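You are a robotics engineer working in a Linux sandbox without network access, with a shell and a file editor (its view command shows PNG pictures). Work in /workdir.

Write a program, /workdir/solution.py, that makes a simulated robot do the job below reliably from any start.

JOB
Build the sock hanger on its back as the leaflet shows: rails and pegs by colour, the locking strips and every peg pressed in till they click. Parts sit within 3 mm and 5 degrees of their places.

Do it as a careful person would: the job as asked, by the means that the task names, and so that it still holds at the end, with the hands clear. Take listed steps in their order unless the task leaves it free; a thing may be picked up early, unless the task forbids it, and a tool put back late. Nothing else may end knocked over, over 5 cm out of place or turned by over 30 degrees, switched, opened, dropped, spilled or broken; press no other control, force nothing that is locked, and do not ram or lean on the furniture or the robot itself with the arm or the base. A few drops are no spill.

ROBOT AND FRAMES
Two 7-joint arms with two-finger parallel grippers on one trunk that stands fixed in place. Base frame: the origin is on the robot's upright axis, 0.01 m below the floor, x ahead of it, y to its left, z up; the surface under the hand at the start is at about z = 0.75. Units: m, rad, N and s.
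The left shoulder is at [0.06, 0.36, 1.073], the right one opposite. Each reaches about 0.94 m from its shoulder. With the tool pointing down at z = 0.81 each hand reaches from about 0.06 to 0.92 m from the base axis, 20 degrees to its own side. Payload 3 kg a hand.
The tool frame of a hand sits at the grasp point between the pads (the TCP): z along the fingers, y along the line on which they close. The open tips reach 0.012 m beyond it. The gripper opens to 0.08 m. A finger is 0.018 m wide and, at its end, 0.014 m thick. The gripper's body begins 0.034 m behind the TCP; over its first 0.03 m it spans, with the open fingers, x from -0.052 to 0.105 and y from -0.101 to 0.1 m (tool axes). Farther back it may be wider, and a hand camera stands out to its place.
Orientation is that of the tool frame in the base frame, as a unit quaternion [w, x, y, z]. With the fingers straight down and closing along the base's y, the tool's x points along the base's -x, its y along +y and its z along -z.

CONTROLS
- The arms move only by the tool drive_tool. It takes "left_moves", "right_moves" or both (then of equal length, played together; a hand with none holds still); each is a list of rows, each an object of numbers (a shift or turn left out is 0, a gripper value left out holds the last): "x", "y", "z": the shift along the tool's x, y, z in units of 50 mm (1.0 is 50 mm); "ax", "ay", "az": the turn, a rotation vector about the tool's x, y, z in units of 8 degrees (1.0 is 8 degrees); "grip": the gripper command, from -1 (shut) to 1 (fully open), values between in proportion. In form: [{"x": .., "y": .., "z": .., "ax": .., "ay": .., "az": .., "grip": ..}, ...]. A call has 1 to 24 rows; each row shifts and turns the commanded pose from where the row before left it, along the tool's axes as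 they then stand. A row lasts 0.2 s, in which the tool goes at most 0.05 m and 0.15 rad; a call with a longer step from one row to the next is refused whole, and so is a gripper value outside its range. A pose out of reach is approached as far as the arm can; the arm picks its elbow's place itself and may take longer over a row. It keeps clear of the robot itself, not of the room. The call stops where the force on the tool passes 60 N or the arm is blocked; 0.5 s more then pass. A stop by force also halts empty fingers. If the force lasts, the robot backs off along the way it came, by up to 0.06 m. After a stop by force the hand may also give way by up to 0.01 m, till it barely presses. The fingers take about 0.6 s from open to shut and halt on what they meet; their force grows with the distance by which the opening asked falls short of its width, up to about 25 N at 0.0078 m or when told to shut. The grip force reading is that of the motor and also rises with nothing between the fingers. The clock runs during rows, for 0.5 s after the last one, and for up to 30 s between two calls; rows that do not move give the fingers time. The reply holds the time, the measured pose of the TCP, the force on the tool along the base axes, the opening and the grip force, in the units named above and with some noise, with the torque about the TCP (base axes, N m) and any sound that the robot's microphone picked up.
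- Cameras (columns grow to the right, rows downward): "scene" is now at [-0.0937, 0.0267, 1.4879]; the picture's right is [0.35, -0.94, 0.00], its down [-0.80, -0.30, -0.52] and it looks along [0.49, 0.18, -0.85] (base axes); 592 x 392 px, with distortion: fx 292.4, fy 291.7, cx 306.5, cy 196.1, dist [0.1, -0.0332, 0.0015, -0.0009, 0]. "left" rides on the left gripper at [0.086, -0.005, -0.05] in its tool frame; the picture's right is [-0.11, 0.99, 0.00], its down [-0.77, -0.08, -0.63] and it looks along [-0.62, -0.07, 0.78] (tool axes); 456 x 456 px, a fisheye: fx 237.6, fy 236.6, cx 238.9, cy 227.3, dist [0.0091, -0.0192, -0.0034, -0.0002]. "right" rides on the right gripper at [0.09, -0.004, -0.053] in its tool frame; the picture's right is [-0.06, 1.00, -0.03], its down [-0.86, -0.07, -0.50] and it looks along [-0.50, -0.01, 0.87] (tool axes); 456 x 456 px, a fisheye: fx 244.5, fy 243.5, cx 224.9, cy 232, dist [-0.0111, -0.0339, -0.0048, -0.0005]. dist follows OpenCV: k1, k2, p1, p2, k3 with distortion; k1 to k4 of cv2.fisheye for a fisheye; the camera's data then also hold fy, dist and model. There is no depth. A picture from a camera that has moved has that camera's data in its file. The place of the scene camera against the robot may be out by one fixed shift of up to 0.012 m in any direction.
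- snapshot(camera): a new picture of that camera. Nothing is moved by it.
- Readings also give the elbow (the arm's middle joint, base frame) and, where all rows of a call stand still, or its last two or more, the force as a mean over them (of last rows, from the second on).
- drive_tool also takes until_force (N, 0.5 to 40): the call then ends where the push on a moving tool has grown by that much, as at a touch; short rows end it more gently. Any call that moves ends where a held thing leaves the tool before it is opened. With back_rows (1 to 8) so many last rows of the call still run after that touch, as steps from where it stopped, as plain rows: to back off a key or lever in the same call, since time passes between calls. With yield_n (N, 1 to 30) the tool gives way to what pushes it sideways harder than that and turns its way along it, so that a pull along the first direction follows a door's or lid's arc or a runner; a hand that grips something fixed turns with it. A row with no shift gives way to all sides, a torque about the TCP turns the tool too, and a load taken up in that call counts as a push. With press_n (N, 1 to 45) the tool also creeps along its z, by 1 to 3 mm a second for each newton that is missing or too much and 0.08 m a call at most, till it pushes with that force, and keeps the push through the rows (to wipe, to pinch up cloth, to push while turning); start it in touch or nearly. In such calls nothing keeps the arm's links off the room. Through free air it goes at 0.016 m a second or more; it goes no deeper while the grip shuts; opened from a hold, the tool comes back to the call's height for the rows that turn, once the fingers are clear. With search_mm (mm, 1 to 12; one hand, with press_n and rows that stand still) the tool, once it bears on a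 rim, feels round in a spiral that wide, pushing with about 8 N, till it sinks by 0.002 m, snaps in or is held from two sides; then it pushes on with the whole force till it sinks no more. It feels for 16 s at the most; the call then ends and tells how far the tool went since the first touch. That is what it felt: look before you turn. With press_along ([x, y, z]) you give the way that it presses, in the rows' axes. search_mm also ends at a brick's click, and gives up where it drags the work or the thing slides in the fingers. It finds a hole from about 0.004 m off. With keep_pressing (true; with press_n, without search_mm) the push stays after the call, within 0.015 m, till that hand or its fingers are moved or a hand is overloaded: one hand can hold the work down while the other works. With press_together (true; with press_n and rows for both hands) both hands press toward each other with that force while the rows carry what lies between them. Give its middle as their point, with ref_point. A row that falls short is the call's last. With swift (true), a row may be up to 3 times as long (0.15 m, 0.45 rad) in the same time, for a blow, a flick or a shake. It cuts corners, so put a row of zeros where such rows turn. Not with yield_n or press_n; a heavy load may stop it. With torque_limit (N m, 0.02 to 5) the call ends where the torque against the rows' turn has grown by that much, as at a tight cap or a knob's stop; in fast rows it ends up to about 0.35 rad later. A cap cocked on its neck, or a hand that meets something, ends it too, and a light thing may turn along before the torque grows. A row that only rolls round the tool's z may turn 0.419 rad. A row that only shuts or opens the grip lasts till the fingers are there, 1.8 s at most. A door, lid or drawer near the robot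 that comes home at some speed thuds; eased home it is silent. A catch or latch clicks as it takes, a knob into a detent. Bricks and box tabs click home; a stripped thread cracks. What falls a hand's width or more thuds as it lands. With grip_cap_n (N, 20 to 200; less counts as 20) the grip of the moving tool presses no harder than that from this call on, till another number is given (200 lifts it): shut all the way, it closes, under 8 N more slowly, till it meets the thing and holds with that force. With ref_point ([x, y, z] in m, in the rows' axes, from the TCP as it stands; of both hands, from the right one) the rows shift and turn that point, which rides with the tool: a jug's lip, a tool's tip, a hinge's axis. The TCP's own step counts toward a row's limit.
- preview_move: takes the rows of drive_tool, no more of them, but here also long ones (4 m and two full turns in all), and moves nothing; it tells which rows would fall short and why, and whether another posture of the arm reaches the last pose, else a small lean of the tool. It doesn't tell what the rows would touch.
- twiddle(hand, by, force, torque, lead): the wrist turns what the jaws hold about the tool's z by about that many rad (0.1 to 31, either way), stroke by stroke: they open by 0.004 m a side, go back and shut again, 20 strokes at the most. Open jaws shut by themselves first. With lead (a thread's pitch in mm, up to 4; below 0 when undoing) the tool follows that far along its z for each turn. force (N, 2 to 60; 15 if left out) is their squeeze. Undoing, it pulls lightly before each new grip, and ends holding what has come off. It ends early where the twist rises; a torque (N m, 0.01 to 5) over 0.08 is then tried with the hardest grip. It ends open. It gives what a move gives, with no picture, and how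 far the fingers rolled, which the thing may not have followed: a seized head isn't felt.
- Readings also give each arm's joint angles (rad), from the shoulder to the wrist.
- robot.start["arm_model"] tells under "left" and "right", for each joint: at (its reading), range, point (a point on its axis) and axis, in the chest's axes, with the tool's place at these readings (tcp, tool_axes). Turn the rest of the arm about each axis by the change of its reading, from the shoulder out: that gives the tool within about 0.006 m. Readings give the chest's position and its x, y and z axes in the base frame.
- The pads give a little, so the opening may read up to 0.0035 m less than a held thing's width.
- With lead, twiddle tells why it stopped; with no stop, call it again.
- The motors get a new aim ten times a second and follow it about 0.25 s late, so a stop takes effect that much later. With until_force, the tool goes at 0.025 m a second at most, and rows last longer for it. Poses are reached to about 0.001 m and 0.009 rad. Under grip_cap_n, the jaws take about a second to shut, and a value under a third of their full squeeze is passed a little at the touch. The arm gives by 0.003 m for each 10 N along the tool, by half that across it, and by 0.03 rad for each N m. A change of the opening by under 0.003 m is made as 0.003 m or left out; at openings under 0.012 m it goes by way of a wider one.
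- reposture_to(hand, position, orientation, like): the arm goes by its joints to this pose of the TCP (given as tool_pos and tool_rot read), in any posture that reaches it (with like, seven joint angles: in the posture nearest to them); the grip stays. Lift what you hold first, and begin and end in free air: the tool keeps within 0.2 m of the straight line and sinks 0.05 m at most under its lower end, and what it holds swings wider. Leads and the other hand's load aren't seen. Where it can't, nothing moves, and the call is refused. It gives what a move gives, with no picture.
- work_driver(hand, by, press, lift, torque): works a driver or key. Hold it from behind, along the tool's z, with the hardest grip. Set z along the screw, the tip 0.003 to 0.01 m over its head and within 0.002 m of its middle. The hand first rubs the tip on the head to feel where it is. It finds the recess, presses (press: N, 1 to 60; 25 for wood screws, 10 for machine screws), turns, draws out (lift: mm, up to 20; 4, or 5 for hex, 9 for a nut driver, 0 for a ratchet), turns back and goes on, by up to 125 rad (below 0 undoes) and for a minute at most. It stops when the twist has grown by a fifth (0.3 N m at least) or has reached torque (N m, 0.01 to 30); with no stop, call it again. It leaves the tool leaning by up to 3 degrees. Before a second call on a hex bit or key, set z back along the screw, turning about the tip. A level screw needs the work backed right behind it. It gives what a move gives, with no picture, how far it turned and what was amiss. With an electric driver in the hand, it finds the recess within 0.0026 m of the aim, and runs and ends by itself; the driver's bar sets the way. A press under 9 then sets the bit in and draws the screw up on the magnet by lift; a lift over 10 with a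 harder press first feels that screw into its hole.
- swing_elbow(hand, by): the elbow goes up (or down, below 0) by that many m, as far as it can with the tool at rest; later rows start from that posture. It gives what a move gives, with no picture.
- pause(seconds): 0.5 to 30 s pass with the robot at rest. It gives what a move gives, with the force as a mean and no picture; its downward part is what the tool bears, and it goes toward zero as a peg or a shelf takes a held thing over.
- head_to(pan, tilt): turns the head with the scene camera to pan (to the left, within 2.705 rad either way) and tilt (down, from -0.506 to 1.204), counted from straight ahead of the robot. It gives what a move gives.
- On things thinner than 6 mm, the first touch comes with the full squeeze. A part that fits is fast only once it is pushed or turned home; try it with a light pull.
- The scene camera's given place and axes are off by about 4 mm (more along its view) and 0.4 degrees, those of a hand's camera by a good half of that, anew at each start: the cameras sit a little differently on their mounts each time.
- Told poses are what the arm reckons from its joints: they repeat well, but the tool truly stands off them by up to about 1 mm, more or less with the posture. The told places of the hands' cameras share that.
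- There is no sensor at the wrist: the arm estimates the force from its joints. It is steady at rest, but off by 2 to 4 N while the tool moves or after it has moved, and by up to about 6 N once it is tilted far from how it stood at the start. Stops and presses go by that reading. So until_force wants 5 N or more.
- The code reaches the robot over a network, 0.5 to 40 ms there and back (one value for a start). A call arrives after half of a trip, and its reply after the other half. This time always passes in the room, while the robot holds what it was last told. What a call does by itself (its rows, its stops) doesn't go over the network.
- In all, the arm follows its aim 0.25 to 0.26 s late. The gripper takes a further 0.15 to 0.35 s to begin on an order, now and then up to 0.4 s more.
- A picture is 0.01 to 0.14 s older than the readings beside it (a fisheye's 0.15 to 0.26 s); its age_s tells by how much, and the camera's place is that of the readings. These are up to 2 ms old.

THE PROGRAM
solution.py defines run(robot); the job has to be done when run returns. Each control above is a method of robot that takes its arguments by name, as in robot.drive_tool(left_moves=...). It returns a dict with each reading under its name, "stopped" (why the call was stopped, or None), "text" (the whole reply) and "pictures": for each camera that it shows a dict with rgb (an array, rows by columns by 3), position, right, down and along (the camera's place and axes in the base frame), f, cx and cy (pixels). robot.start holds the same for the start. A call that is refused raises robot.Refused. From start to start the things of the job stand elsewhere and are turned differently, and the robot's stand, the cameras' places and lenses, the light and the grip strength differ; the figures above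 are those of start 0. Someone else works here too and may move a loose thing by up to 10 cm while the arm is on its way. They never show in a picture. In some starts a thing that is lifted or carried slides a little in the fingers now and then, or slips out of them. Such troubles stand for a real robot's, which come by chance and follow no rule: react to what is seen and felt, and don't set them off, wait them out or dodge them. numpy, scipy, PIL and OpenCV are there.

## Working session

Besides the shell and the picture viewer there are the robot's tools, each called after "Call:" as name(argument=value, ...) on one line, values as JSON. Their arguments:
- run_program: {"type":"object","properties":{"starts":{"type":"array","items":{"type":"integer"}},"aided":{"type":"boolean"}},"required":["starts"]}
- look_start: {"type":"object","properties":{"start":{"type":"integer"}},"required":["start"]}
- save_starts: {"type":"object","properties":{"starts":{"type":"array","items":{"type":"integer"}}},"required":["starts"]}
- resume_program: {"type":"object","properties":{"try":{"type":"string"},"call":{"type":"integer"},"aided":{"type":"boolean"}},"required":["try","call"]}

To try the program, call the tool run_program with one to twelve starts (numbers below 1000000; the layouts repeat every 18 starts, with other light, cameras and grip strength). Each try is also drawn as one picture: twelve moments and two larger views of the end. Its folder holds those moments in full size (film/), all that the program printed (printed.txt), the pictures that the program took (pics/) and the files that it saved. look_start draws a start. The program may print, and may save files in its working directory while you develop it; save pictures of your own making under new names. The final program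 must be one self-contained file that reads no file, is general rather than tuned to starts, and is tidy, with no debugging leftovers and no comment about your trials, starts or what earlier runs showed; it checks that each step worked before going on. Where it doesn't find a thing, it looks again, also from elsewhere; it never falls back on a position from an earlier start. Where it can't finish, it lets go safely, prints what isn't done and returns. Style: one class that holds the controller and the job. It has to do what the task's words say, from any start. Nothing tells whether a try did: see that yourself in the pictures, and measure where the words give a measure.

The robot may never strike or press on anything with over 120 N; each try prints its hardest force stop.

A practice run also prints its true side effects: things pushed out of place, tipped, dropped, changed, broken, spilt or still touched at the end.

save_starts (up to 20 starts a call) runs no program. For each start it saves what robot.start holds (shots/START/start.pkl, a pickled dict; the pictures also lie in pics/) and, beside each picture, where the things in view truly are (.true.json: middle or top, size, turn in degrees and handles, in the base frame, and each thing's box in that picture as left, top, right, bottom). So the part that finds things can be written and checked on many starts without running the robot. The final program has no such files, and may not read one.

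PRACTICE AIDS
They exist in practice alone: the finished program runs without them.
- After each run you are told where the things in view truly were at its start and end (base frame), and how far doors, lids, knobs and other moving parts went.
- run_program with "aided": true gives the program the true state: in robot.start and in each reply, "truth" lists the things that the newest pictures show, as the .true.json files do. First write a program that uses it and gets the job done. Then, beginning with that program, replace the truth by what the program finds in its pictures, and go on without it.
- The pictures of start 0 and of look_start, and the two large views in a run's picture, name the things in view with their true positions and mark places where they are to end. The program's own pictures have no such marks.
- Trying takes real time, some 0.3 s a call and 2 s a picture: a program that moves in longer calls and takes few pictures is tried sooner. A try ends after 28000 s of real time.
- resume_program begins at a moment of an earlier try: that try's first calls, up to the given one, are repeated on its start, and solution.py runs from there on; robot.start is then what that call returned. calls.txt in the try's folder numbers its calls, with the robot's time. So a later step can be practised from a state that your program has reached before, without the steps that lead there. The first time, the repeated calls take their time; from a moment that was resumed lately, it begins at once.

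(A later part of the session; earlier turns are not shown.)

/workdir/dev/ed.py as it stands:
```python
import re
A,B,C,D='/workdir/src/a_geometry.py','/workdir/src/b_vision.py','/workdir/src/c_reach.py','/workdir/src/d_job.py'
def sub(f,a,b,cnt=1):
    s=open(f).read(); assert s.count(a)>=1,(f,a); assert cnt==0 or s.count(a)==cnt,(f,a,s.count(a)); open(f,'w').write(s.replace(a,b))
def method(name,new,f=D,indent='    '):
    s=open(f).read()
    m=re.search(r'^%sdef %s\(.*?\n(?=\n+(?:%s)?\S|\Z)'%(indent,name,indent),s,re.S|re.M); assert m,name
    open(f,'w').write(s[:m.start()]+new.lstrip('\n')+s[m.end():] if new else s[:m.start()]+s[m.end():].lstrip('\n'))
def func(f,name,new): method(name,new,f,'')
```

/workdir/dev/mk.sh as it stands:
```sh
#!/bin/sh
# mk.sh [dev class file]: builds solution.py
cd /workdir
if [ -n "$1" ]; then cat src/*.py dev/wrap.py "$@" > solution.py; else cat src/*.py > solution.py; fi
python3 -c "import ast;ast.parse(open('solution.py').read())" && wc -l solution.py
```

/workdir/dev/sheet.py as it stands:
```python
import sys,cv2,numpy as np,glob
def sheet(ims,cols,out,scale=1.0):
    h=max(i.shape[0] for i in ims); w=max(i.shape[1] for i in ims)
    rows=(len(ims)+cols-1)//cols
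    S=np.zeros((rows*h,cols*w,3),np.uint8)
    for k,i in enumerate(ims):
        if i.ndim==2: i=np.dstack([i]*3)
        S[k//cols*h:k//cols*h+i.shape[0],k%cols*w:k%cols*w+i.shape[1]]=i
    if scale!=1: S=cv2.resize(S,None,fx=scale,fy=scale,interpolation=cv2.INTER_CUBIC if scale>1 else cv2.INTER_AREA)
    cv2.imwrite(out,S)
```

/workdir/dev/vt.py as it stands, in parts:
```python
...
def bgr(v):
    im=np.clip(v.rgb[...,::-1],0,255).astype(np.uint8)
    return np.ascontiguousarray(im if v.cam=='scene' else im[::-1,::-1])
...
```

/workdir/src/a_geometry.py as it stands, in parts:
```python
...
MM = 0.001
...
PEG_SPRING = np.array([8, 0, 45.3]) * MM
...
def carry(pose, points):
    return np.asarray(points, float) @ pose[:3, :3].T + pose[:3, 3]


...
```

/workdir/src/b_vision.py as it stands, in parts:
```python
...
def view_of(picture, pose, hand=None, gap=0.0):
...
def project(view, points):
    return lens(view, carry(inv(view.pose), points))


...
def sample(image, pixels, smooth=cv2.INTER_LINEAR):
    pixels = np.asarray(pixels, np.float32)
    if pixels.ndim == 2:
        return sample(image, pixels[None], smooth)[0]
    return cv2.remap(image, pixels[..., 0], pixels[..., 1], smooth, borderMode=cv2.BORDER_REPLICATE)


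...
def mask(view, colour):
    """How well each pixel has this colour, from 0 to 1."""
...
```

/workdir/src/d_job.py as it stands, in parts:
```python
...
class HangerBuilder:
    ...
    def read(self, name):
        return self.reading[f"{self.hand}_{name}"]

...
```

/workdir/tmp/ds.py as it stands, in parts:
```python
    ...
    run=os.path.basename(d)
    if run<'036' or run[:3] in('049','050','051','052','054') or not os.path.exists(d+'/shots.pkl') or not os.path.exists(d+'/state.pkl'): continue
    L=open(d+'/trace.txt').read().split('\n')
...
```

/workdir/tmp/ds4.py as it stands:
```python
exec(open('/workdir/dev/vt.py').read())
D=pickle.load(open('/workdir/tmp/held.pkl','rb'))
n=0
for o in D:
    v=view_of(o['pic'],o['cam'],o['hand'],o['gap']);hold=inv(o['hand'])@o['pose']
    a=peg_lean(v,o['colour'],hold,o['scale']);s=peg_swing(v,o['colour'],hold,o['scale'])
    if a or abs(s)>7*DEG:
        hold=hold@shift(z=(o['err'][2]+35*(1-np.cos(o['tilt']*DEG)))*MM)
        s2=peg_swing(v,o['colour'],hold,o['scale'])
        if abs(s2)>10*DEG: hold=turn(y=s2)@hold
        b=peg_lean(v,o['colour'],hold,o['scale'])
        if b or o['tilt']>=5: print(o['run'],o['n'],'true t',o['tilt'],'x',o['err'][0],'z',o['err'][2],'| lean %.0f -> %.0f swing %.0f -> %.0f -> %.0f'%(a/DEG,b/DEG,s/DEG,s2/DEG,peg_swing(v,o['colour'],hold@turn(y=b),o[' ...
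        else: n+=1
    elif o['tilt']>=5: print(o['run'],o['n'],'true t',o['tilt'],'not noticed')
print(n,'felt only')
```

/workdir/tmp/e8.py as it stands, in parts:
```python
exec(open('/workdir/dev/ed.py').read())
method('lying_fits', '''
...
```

Call:
run_program(starts=[214,211,220,221], aided=true)

```text
start 214: the program ran to its end; ended at 958 s after 588 calls; force stops 0; side effects: none; picture: runs/056_start214/film.png
truly, at the start (base frame, m): hanger frame middle [0.484, 0.161, 0.762], turned -81.0 degrees; blue rail middle [0.484, 0.542, 0.755], turned -79.0 degrees; yellow rail middle [0.468, 0.372, 0.755], turned -104.0 degrees; green rail middle [0.42, 0.454, 0.755], turned -93.0 degrees; pink rail middle [0.458, 0.685, 0.755], turned -151.0 degrees; blue swivel peg middle [0.573, -0.063, 0.792], turned 113.0 degrees; blue swivel peg middle [0.466, -0.107, 0.792], turned -100.0 degrees; blue swivel peg middle [0.525, -0.252, 0.792], turned 26.0 degrees; yellow swivel peg middle [0.612, -0.16, 0.792], turned -133.0 degrees; yellow swivel peg middle [0.486, -0.155, 0.792], turned 94.0 degrees; yellow swivel peg middle [0.519, -0.085, 0.792], turned -46.0 degrees; green swivel peg middle [0.539, -0.133, 0.792], turned 32.0 degrees; green swivel peg middle [0.578, -0.23, 0.792], turned -140.0 degrees; green swivel peg middle [0.505, -0.203, 0.792], turned -30.0 degrees; pink swivel peg middle [0.631, -0.208, 0.792], turned -70.0 degrees; pink swivel peg middle [0.559, -0.182, 0.792], turned -24.0 degrees
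truly, at the end (base frame, m): hanger frame middle [0.48, 0.161, 0.762], turned -81.0 degrees; blue rail middle [0.462, 0.273, 0.763], turned -81.0 degrees; yellow rail middle [0.474, 0.199, 0.763], turned -81.0 degrees; green rail middle [0.486, 0.124, 0.763], turned -81.0 degrees; pink rail middle [0.497, 0.05, 0.763], turned 99.0 degrees; blue swivel peg middle [0.409, 0.264, 0.8], turned -80.0 degrees; blue swivel peg middle [0.462, 0.273, 0.798], turned -80.0 degrees; blue swivel peg middle [0.516, 0.281, 0.798], turned 99.0 degrees; yellow swivel peg middle [0.42, 0.19, 0.799], turned -81.0 degrees; yellow swivel peg middle [0.474, 0.199, 0.798], turned -82.0 degrees; yellow swivel peg middle [0.528, 0.207, 0.798], turned -80.0 degrees; green swivel peg middle [0.433, 0.115, 0.798], turned 99.0 degrees; green swivel peg middle [0.486, 0.124, 0.798], turned 100.0 degrees; green swivel peg middle [0.54, 0.132, 0.798], turned 98.0 degrees; pink swivel peg middle [0.551, 0.059, 0.798], turned -81.0 degrees; pink swivel peg middle [0.498, 0.05, 0.798], turned -80.0 degrees
The sock hanger is built.
s1.040 G40  yRl. gRl. bRlw. pRl. oSl! oSl.P! bP<LEAN11>lL-11f-0.8s-2L-12.l! bP<LEAN-13>(LOST@208)/0.9:0 sh0.44/1.0:0 sh0.44/2.1:0 sh0.35(face seat t0 z7)?<LEAN12>(LOST@222)/0.5:0 sh0.45/0.9:0 sh0.45/0.1:0 sh0.36(face seat t0 z7)?l! bPl! | yPl..! yP<LEAN13>lL-15f-1.4L-18.l! yPl! | gPls-2.! gP<LEAN7>lL-7f0.3L-6.l! gP<LEAN12>lL-15f-0.2L-16^8.7@477f0.8! |/4.5:5. pPl! pPr! pP<LEAN6>rL-5f1.0L-6! | tilts

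start 211: the program ran to its end; ended at 940 s after 623 calls; force stops 0; side effects: none; picture: runs/056_start211/film.png
truly, at the start (base frame, m): hanger frame middle [0.566, 0.119, 0.743], turned -84.0 degrees; blue rail middle [0.658, 0.395, 0.737], turned 89.0 degrees; yellow rail middle [0.499, 0.303, 0.737], turned 117.0 degrees; green rail middle [0.402, 0.101, 0.737], turned 2.0 degrees; pink rail middle [0.718, 0.153, 0.737], turned 164.0 degrees; blue swivel peg middle [0.653, -0.112, 0.771], turned 102.0 degrees; blue swivel peg middle [0.644, -0.158, 0.771], turned -97.0 degrees; blue swivel peg middle [0.584, -0.194, 0.771], turned 130.0 degrees; yellow swivel peg middle [0.694, -0.168, 0.771], turned 25.0 degrees; yellow swivel peg middle [0.661, -0.066, 0.771], turned -92.0 degrees; yellow swivel peg middle [0.611, -0.056, 0.771], turned 101.0 degrees; green swivel peg middle [0.686, -0.214, 0.771], turned -55.0 degrees; green swivel peg middle [0.593, -0.148, 0.771], turned 54.0 degrees; green swivel peg middle [0.635, -0.204, 0.771], turned -13.0 degrees; pink swivel peg middle [0.712, -0.075, 0.771], turned -3.0 degrees; pink swivel peg middle [0.602, -0.102, 0.771], turned 30.0 degrees
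truly, at the end (base frame, m): hanger frame middle [0.562, 0.116, 0.743], turned -83.0 degrees; blue rail middle [0.551, 0.217, 0.745], turned 97.0 degrees; yellow rail middle [0.559, 0.149, 0.745], turned 97.0 degrees; green rail middle [0.566, 0.082, 0.745], turned 97.0 degrees; pink rail middle [0.573, 0.014, 0.745], turned -83.0 degrees; blue swivel peg middle [0.599, 0.222, 0.776], turned -84.0 degrees; blue swivel peg middle [0.551, 0.217, 0.776], turned -84.0 degrees; blue swivel peg middle [0.502, 0.211, 0.776], turned 96.0 degrees; yellow swivel peg middle [0.607, 0.155, 0.776], turned 96.0 degrees; yellow swivel peg middle [0.559, 0.149, 0.776], turned -84.0 degrees; yellow swivel peg middle [0.51, 0.144, 0.776], turned 96.0 degrees; green swivel peg middle [0.614, 0.088, 0.776], turned -84.0 degrees; green swivel peg middle [0.566, 0.082, 0.776], turned 97.0 degrees; green swivel peg middle [0.517, 0.077, 0.776], turned -83.0 degrees; pink swivel peg middle [0.525, 0.009, 0.776], turned -84.0 degrees; pink swivel peg middle [0.573, 0.015, 0.776], turned -84.0 degrees
The sock hanger is built.
s0.938 G26  yRl. gR(LOST@79)(face 0 t0 z-0)?l. bRl. pRl. oSl.P! oSl.P! bP<LEAN-13>lL13f0.1L13.l.! bP<LEAN-9>ls-2L10f0.0s-2L10! bPl! | yPl.! yPl.! yPr! | gPr..{slid@446 -2 2 t0}! gP<LEAN7>rL-7f0.6L-8! gP{kick@489 z0 t4}r! |/3.4:3. pP<LEAN9>rL-8f0.8L-10! pPr.! pPr! | tilts

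start 220: the program ran to its end; ended at 1226 s after 854 calls; force stops 0; side effects: none; picture: runs/056_start220/film.png
truly, at the start (base frame, m): hanger frame middle [0.512, -0.148, 0.747], turned -109.0 degrees; blue rail middle [0.538, 0.12, 0.74], turned -113.0 degrees; yellow rail middle [0.663, 0.331, 0.74], turned -74.0 degrees; green rail middle [0.646, -0.009, 0.74], turned 75.0 degrees; pink rail middle [0.55, 0.195, 0.74], turned 66.0 degrees; blue swivel peg middle [0.474, -0.432, 0.775], turned -124.0 degrees; blue swivel peg middle [0.483, -0.361, 0.775], turned -28.0 degrees; blue swivel peg middle [0.465, -0.503, 0.775], turned -1.0 degrees; yellow swivel peg middle [0.514, -0.405, 0.775], turned 140.0 degrees; yellow swivel peg middle [0.365, -0.444, 0.775], turned 111.0 degrees; yellow swivel peg middle [0.435, -0.46, 0.775], turned 14.0 degrees; green swivel peg middle [0.444, -0.389, 0.775], turned -114.0 degrees; green swivel peg middle [0.544, -0.448, 0.775], turned 139.0 degrees; green swivel peg middle [0.404, -0.416, 0.775], turned 12.0 degrees; pink swivel peg middle [0.425, -0.531, 0.775], turned -73.0 degrees; pink swivel peg middle [0.505, -0.476, 0.775], turned 121.0 degrees
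truly, at the end (base frame, m): hanger frame middle [0.518, -0.149, 0.747], turned -109.0 degrees; blue rail middle [0.552, -0.05, 0.748], turned -109.0 degrees; yellow rail middle [0.53, -0.116, 0.748], turned -109.0 degrees; green rail middle [0.507, -0.181, 0.748], turned 71.0 degrees; pink rail middle [0.485, -0.247, 0.748], turned 71.0 degrees; blue swivel peg middle [0.505, -0.034, 0.78], turned 71.0 degrees; blue swivel peg middle [0.552, -0.05, 0.78], turned -109.0 degrees; blue swivel peg middle [0.6, -0.067, 0.781], turned -109.0 degrees; yellow swivel peg middle [0.482, -0.099, 0.78], turned 70.0 degrees; yellow swivel peg middle [0.53, -0.116, 0.78], turned 71.0 degrees; yellow swivel peg middle [0.577, -0.132, 0.78], turned 71.0 degrees; green swivel peg middle [0.555, -0.197, 0.78], turned -108.0 degrees; green swivel peg middle [0.507, -0.181, 0.78], turned 71.0 degrees; green swivel peg middle [0.46, -0.165, 0.78], turned 71.0 degrees; pink swivel peg middle [0.533, -0.263, 0.78], turned -109.0 degrees; pink swivel peg middle [0.486, -0.248, 0.781], turned 71.0 degrees
The sock hanger is built.
s0.962 G41  yRl. gRl. bRlw. pRl. oSl.P! oSrw.P! bPrs-4.s-4! bP<LEAN-7>rs-2L10f-0.2s-2L10! bP<LEAN8>rL-9f0.5L-10! |/2.4:3 yPrs-3! yPr.! yP<LEAN14>rs2^3.1@368^3.0@381^3.1@394/2.1:37 sh0.21(WEDGED@394)/3.8:{kick@416 z2 t37}rs4^-3.1@432f8.6s17s17f1.9f2.4f-0.1f0.2f-0.0f0.3f0.4f-0.4f0.2f0.4f-0.1f0.1f-0.5f-0.2f0.2f0.0f0.7f0.1f-0.6(down@605)(LOST@609)(face 0 t0 z1)r{kick@636 z3 t0}Hf2.9s3^8.6@654s3! | gP<LEAN11>rL-11f0.1L-11! gPr! gPr! | pP<LEAN10>rL-11f-0.2L-10.r.! pPr! pPr! | tilts 2,

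start 221: the program ran to its end; ended at 947 s after 591 calls; force stops 0; side effects: none; picture: runs/056_start221/film.png
truly, at the start (base frame, m): hanger frame middle [0.538, 0.103, 0.763], turned -98.0 degrees; blue rail middle [0.477, 0.45, 0.756], turned -105.0 degrees; yellow rail middle [0.402, 0.266, 0.756], turned -4.0 degrees; green rail middle [0.747, 0.138, 0.756], turned 2.0 degrees; pink rail middle [0.591, 0.315, 0.756], turned -103.0 degrees; blue swivel peg middle [0.597, -0.19, 0.792], turned -88.0 degrees; blue swivel peg middle [0.647, -0.294, 0.792], turned -150.0 degrees; blue swivel peg middle [0.542, -0.187, 0.792], turned 43.0 degrees; yellow swivel peg middle [0.536, -0.288, 0.792], turned 99.0 degrees; yellow swivel peg middle [0.539, -0.237, 0.792], turned -48.0 degrees; yellow swivel peg middle [0.591, -0.291, 0.792], turned 95.0 degrees; green swivel peg middle [0.594, -0.24, 0.792], turned 11.0 degrees; green swivel peg middle [0.652, -0.193, 0.792], turned 2.0 degrees; green swivel peg middle [0.544, -0.137, 0.792], turned 39.0 degrees; pink swivel peg middle [0.655, -0.143, 0.792], turned -18.0 degrees; pink swivel peg middle [0.6, -0.14, 0.792], turned -5.0 degrees
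truly, at the end (base frame, m): hanger frame middle [0.538, 0.098, 0.763], turned -97.0 degrees; blue rail middle [0.551, 0.205, 0.764], turned -97.0 degrees; yellow rail middle [0.542, 0.134, 0.764], turned 83.0 degrees; green rail middle [0.533, 0.062, 0.764], turned 83.0 degrees; pink rail middle [0.524, -0.01, 0.764], turned -97.0 degrees; blue swivel peg middle [0.499, 0.212, 0.798], turned 83.0 degrees; blue swivel peg middle [0.551, 0.205, 0.798], turned -98.0 degrees; blue swivel peg middle [0.603, 0.199, 0.799], turned 83.0 degrees; yellow swivel peg middle [0.594, 0.127, 0.798], turned 83.0 degrees; yellow swivel peg middle [0.542, 0.134, 0.798], turned -97.0 degrees; yellow swivel peg middle [0.49, 0.14, 0.798], turned 83.0 degrees; green swivel peg middle [0.585, 0.055, 0.798], turned 83.0 degrees; green swivel peg middle [0.533, 0.062, 0.798], turned -97.0 degrees; green swivel peg middle [0.481, 0.068, 0.798], turned -98.0 degrees; pink swivel peg middle [0.472, -0.004, 0.798], turned -97.0 degrees; pink swivel peg middle [0.523, -0.01, 0.798], turned 83.0 degrees
The sock hanger is built.
s1.004 G32  yRlw. bRl. pR(LOST@94)(face 0 t0 z-0)?lw. gRl. oSl! oSl! bP<LEAN13>ls-2L-18f-0.6s-3L-19! bPr.{slid@247 -0 4 t0}! bP<LEAN6>rL-6f0.3L-6! | yPr.! yPr! yPr! | gP<LEAN-13>rs2L14f-0.1L14s2! gPr.! gP<LEAN-13>rL12f-0.8L14! | pPr! pP<LEAN-7>rL12f-0.2L12.r! pP{kick@553 z0 t8}rL-6f0.9L-8! | tilts
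```

```bash
cd /workdir && sed -i "s/if run<'036' or/if run<'036' or/; s/0\[345\]\*_start/0[3456]*_start/" tmp/ds.py && python3 tmp/ds.py && cat > tmp/ds5.py <<'E'
exec(open('/workdir/dev/vt.py').read())
D=pickle.load(open('/workdir/tmp/held.pkl','rb'))
def score_of(view,colour,hold,scale):
    pose, spring = view.hand @ hold, PEG_SPRING * (-np.sign(hold[0, 0]), 1, 1) * scale
    along, across = np.arange(-30, 40, 0.5) * MM, np.linspace(-3, 3, 13) * MM
    flank = spring + [(0, y, z) for z, y in product(along, across)]
    pixels = project(view, carry(pose, flank)).reshape(len(along), len(across), 2)
    rgb, member = sample(view.rgb, pixels), sample(mask(view, colour), pixels)
    streak = np.minimum(*(norm(rgb[:, 4:9] - rgb[:, i:i + 5], axis=2) * member[:, i:i + 5] for i in (0, 8)))
    score = gaussian_filter1d(np.minimum(streak.max(1), 40), 5)
    return score.max(),along[score.argmax()]/MM,np.median(member[20:80]),np.median(sample(view.hsv,pixels)[20:80],axis=(0,1))
ims=[]
for o in D:
    v=view_of(o['pic'],o['cam'],o['hand'],o['gap']);hold=inv(o['hand'])@o['pose']
    s=score_of(v,o['colour'],hold,o['scale'])
    if s[0]<22 or (o['run']=='056_start220' and o['colour']=='yellow' and o['n']<420 and o['tilt']>5):
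        print(o['run'],o['n'],o['colour'],o['tilt'],'%.1f %.1f %.2f'%s[:3],s[3])
        if o['n']<420: ims.append(bgr(v))
sheet(ims[-3:],3,'/workdir/tmp/a.png',1.0)
E
python3 tmp/ds5.py
```

```text
298 119 56 76
043_start167 196 yellow 17.0 3.9 0.5 0.21 [38.69  0.82  0.55]Traceback (most recent call last):
  File "/workdir/tmp/ds5.py", line 18, in <module>
    if o['n']<420: ims.append(bgr(v))
                              ~~~^^^
  File "<string>", line 30, in bgr
AttributeError: 'types.SimpleNamespace' object has no attribute 'cam'
```

View /workdir/tmp/a.png

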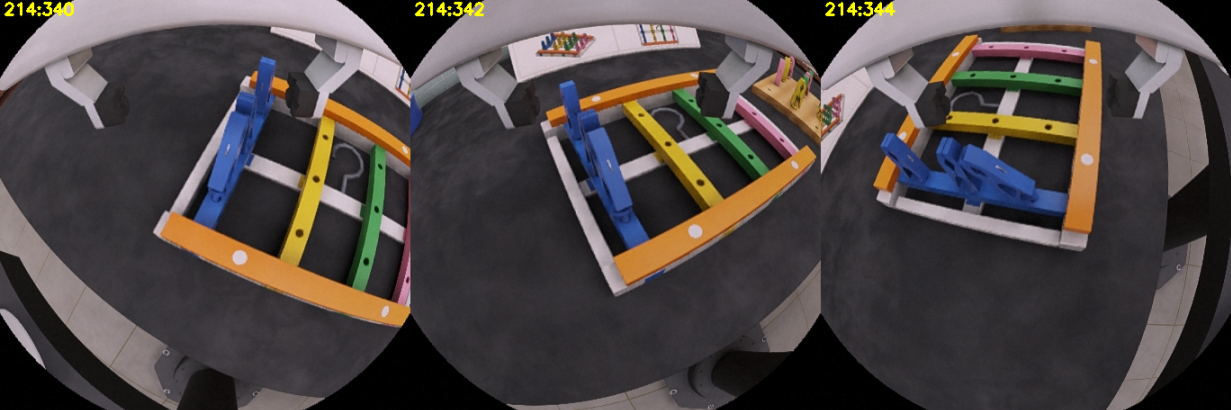

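```bash
cd /workdir && sed -i "s/if o\['n'\]<420: ims.append(bgr(v))/v.cam='hand'; ims+=[bgr(v)]*(o['n']<420)/" tmp/ds5.py && python3 tmp/ds5.py && python3 dev/tr.py 056_start220 346 40 | grep -v "^ *fit" | cut -c1-130 | head -24
```

```text
043_start167 196 yellow 17.0 3.9 0.5 0.21 [38.69  0.82  0.55]
047_start176 506 yellow 22.0 16.1 -2.5 0.43 [40.47  0.89  0.64]
047_start177 434 yellow 24.0 12.7 -2.0 0.41 [40.25  0.98  0.55]
053_start207 349 yellow 0.0 20.3 1.0 0.49 [40.95  0.83  0.52]
053_start207 374 green 2.0 16.5 -18.5 1.00 [112.54   0.56   0.23]
056_start220 320 yellow 1.0 21.6 0.5 0.48 [40.88  0.74  0.56]
056_start220 353 yellow 14.0 11.1 -11.0 0.41 [40.25  0.75  0.52]
056_start220 419 yellow 37.0 5.6 2.5 0.57 [44.26  0.62  0.46]
056_start220 436 yellow 41.0 5.1 -2.5 0.73 [45.3   0.64  0.59]
056_start220 447 yellow 58.0 4.0 -13.0 0.00 [45.92  0.06  0.58]
056_start220 456 yellow 60.0 3.9 -20.5 0.00 [51.6   0.06  0.6 ]
056_start220 472 yellow 61.0 3.9 -24.0 0.00 [119.12   0.06   0.55]
056_start220 481 yellow 61.0 4.3 -25.5 0.00 [120.73   0.06   0.52]
056_start220 490 yellow 63.0 5.2 -26.5 0.00 [126.4    0.06   0.55]
056_start220 506 yellow 62.0 3.9 -20.0 0.00 [121.63   0.06   0.54]
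056_start220 515 yellow 63.0 7.0 -30.0 0.00 [124.39   0.05   0.52]
056_start220 524 yellow 63.0 6.2 -30.0 0.00 [125.35   0.05   0.5 ]
056_start220 540 yellow 63.0 5.3 -28.5 0.00 [126.8    0.06   0.5 ]
056_start220 549 yellow 63.0 5.3 -30.0 0.00 [130.52   0.06   0.49]
056_start220 558 yellow 63.0 6.9 -30.0 0.00 [126.77   0.05   0.51]
056_start220 574 yellow 63.0 4.9 -30.0 0.00 [128.23   0.06   0.5 ]
056_start220 582 yellow 64.0 4.8 -26.0 0.00 [130.94   0.06   0.53]
056_start220 591 yellow 63.0 5.0 -27.5 0.00 [131.13   0.06   0.5 ]
056_start220 687 green 11.0 17.9 -8.0 1.00 [111.47   0.51   0.27]
346 r 15 366.2 -443.3 834.4 y 26.2 L0.2 -0.2 F [0.4 0.8 2.1] g22.6 0.0 
347 snapshot right #65 take yellow peg 1
 stance 0.1 share 0.90 true [0]
348 r 2 365.2 -443.1 822.7 y 26.2 L-0.1 0.2 F [1.1 0.2 1.1] g22.6 0.0 
349 r 2 uf12 375.2 -439.0 784.0 y 26.7 L-0.1 13.5 F [0.8 0.8 0.6] g22.6 0.1 
350 r 1 {'grip_cap_n': 42} 375.2 -439.0 784.0 y 26.7 L-0.1 13.5 F [0.6 0.8 0.6] g11.5 41.0 
351 r 3 375.5 -438.3 801.0 y 26.7 L0.0 13.5 F [0.4 0.2 -1.5] g11.5 40.7  | [-9.2 0.5 -0.8] t0/13.9
352 r 18 537.3 -91.7 838.4 y -18.3 L-0.2 -0.0 F [1.0 0.8 0.4] g11.5 40.5  | [-8.8 0. -0.7] t14/0.5
353 snapshot right #66 line yellow peg 1
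 hold changed [-0. -0. 0. 0. 0. -0.]
 swing 2.5
 L0.0
354 r 6 529.8 -115.6 828.4 y -18.2 L-0.2 0.3 F [-0.1 -0.2 1.0] g11.2 40.9  | [-8.3 0.1 -0.8] t13/0.8
355 r 2 uf7 530.5 -115.6 798.2 y -18.2 L-0.0 0.2 F [1.6 -1.1 1.4] g11.2 41.0 STOP  | [-8.9 -0.2 -0.6] t13/0.7
356 r 2 530.1 -115.7 798.1 y -18.8 L0.2 -0.1 F [1.3 -0.6 6.7] g11.2 41.1  | [-8.6 -0.1 -0.4] t14/0.5
357 r 2 530.6 -115.5 797.2 y -18.2 L-0.1 -0.2 F [1.3 -1.7 9.3] g11.2 41.0  | [-9.1 -0.3 -1.5] t14/0.2
358 r 2 530.7 -115.6 797.0 y -18.3 L0.0 -0.2 F [1.5 -2.1 13.2] g11.2 41.4  | [-9.2 -0.3 -1.3] t14/0.2
359 r 2 530.6 -115.8 795.8 y -18.8 L0.2 -0.2 F [2.4 -0.5 17.3] g11.2 40.7  | [-9.2 -0.1 -1.1] t14/0.3
360 r 2 530.8 -115.6 795.5 y -18.2 L-0.1 0.1 F [2.2 -0.6 21.8] g11.2 41.3  | [-8.3 0.1 -0.9] t14/0.6
361 r 2 531.0 -115.6 795.0 y -18.2 L-0.1 0.1 F [1.1 -0.9 26.0] g11.2 41.4  | [-8.5 -0. -0.4] t14/0.6
362 r 2 530.7 -115.7 794.7 y -18.9 L0.2 -0.3 F [1.7 -1.4 29.9] g11.2 40.7  | [-9.3 -0.3 -1.] t14/0.2
363 r 2 531.0 -115.7 794.4 y -18.5 L-0.0 0.1 F [3.5 -1.0 32.7] g11.2 41.5  | [-8.5 0. -0.8] t14/0.6
364 r 2 531.0 -115.6 794.3 y -18.5 L0.0 -0.0 F [3.2 -2.2 39.6] g11.2 41.1  | [-8.5 -0.1 -0.7] t14/0.5
365 r 2 530.6 -115.6 794.2 y -18.1 L0.2 -0.4 F [4.9 -1.2 43.7] g11.2 40.9  | [-9.2 -0.2 -0.5] t14/0.2
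```

```bash
cd /workdir && python3 tmp/ds4.py > tmp/o1.txt; python3 - <<'E'
exec(open('/workdir/dev/ed.py').read())
sub(B,"rgb, member = sample(view.rgb, pixels), sample(mask(view, colour), pixels)","rgb, member = sample(view.rgb, pixels), np.minimum(4 * sample(mask(view, colour), pixels), 1)")
E
python3 tmp/ds4.py > tmp/o2.txt; diff tmp/o1.txt tmp/o2.txt; sh dev/mk.sh dev/x_log.py
```

```text
12c12
< 046_start169 1301 true t 16.0 x -8.3 z -1.4 | lean -18 -> -18 swing -1 -> -1 -> -0
---
> 046_start169 1301 true t 16.0 x -8.3 z -1.4 | lean 22 -> 22 swing -1 -> -1 -> -20
15c15
< 047_start177 434 true t 24.0 x 7.2 z 0.4 | lean 0 -> 0 swing -25 -> -21 -> 1
---
> 047_start177 434 true t 24.0 x 7.2 z 0.4 | lean 0 -> -6 swing -25 -> -21 -> 0
20,21c20,21
< 053_start203 331 true t 11.0 x 7.2 z 1.2 | lean 20 -> 15 swing -4 -> -2 -> -1
< 053_start205 586 true t 5.0 x -2.6 z 3.7 | lean 29 -> -7 swing -6 -> -2 -> -1
---
> 053_start203 331 true t 11.0 x 7.2 z 1.2 | lean 17 -> 14 swing -4 -> -2 -> -1
> 053_start205 586 true t 5.0 x -2.6 z 3.7 | lean 29 -> -6 swing -6 -> -2 -> -1
27c27
< 055_start212 335 true t 6.0 not noticed
---
> 055_start212 335 true t 6.0 x 3.6 z -0.9 | lean 5 -> 0 swing -1 -> -2 -> -2
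29c29
< 055_start214 242 true t 17.0 x 10.5 z 15.8 | lean 30 -> 17 swing -26 -> -6 -> -4
---
> 055_start214 242 true t 17.0 x 10.5 z 15.8 | lean 30 -> 20 swing -26 -> -6 -> -4
31c31
< 055_start214 312 true t 18.0 x 10.7 z -1.8 | lean 15 -> 15 swing -4 -> -4 -> -3
---
> 055_start214 312 true t 18.0 x 10.7 z -1.8 | lean 15 -> 18 swing -4 -> -4 -> -2
40c40
< 056_start214 462 true t 13.0 x -8.3 z -1.6 | lean -14 -> -16 swing -0 -> -1 -> -0
---
> 056_start214 462 true t 13.0 x -8.3 z -1.6 | lean -15 -> -16 swing -0 -> -1 -> -0
44c44
< 056_start220 353 true t 14.0 not noticed
---
> 056_start220 353 true t 14.0 x -8.8 z -0.7 | lean -14 -> -14 swing 2 -> 3 -> 2
1971 solution.py
```

```bash
cd /workdir && grep -n "def peg_lean" -A70 src/*.py | head -120; cat tmp/ds4.py; cat dev/mk.sh
```

```text
src/b_vision.py:276:def peg_lean(view, colour, hold, scale):
src/b_vision.py-277-    """The turn about its tip that brings a held peg's spring to where the hand's camera sees it.
src/b_vision.py-278-
src/b_vision.py-279-    The spring is a thin grey streak on the flank. Unless it plainly shows out of place, the turn is 0.
src/b_vision.py-280-    """
src/b_vision.py-281-    pose, spring = view.hand @ hold, PEG_SPRING * (-np.sign(hold[0, 0]), 1, 1) * scale
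src/b_vision.py-282-    along, across = np.arange(-30, 40, 0.5) * MM, np.linspace(-3, 3, 13) * MM
src/b_vision.py-283-    flank = spring + [(0, y, z) for z, y in product(along, across)]
src/b_vision.py-284-    pixels = project(view, carry(pose, flank)).reshape(len(along), len(across), 2)
src/b_vision.py-285-    rgb, member = sample(view.rgb, pixels), np.minimum(4 * sample(mask(view, colour), pixels), 1)
src/b_vision.py-286-    streak = np.minimum(*(norm(rgb[:, 4:9] - rgb[:, i:i + 5], axis=2) * member[:, i:i + 5] for i in (0, 8)))
src/b_vision.py-287-    score = gaussian_filter1d(np.minimum(streak.max(1), 40), 5)
src/b_vision.py-288-    if score.max() < 15 or abs(along[score.argmax()]) < 3.3 * MM:
src/b_vision.py-289-        return 0.0
src/b_vision.py-290-    return min(np.arange(-30, 30, 0.5) * DEG, key=lambda lean: norm(
src/b_vision.py-291-        project(view, carry(pose @ turn(y=lean), [spring])) - pixels[score.argmax(), 6]))
exec(open('/workdir/dev/vt.py').read())
D=pickle.load(open('/workdir/tmp/held.pkl','rb'))
n=0
for o in D:
    v=view_of(o['pic'],o['cam'],o['hand'],o['gap']);hold=inv(o['hand'])@o['pose']
    a=peg_lean(v,o['colour'],hold,o['scale']);s=peg_swing(v,o['colour'],hold,o['scale'])
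    if a or abs(s)>7*DEG:
        hold=hold@shift(z=(o['err'][2]+35*(1-np.cos(o['tilt']*DEG)))*MM)
        s2=peg_swing(v,o['colour'],hold,o['scale'])
        if abs(s2)>10*DEG: hold=turn(y=s2)@hold
        b=peg_lean(v,o['colour'],hold,o['scale'])
        if b or o['tilt']>=5: print(o['run'],o['n'],'true t',o['tilt'],'x',o['err'][0],'z',o['err'][2],'| lean %.0f -> %.0f swing %.0f -> %.0f -> %.0f'%(a/DEG,b/DEG,s/DEG,s2/DEG,peg_swing(v,o['colour'],hold@turn(y=b),o['scale'])/DEG))
        else: n+=1
    elif o['tilt']>=5: print(o['run'],o['n'],'true t',o['tilt'],'not noticed')
print(n,'felt only')
#!/bin/sh
# mk.sh [dev class file]: builds solution.py
cd /workdir
if [ -n "$1" ]; then cat src/*.py dev/wrap.py "$@" > solution.py; else cat src/*.py > solution.py; fi
python3 -c "import ast;ast.parse(open('solution.py').read())" && wc -l solution.py
```

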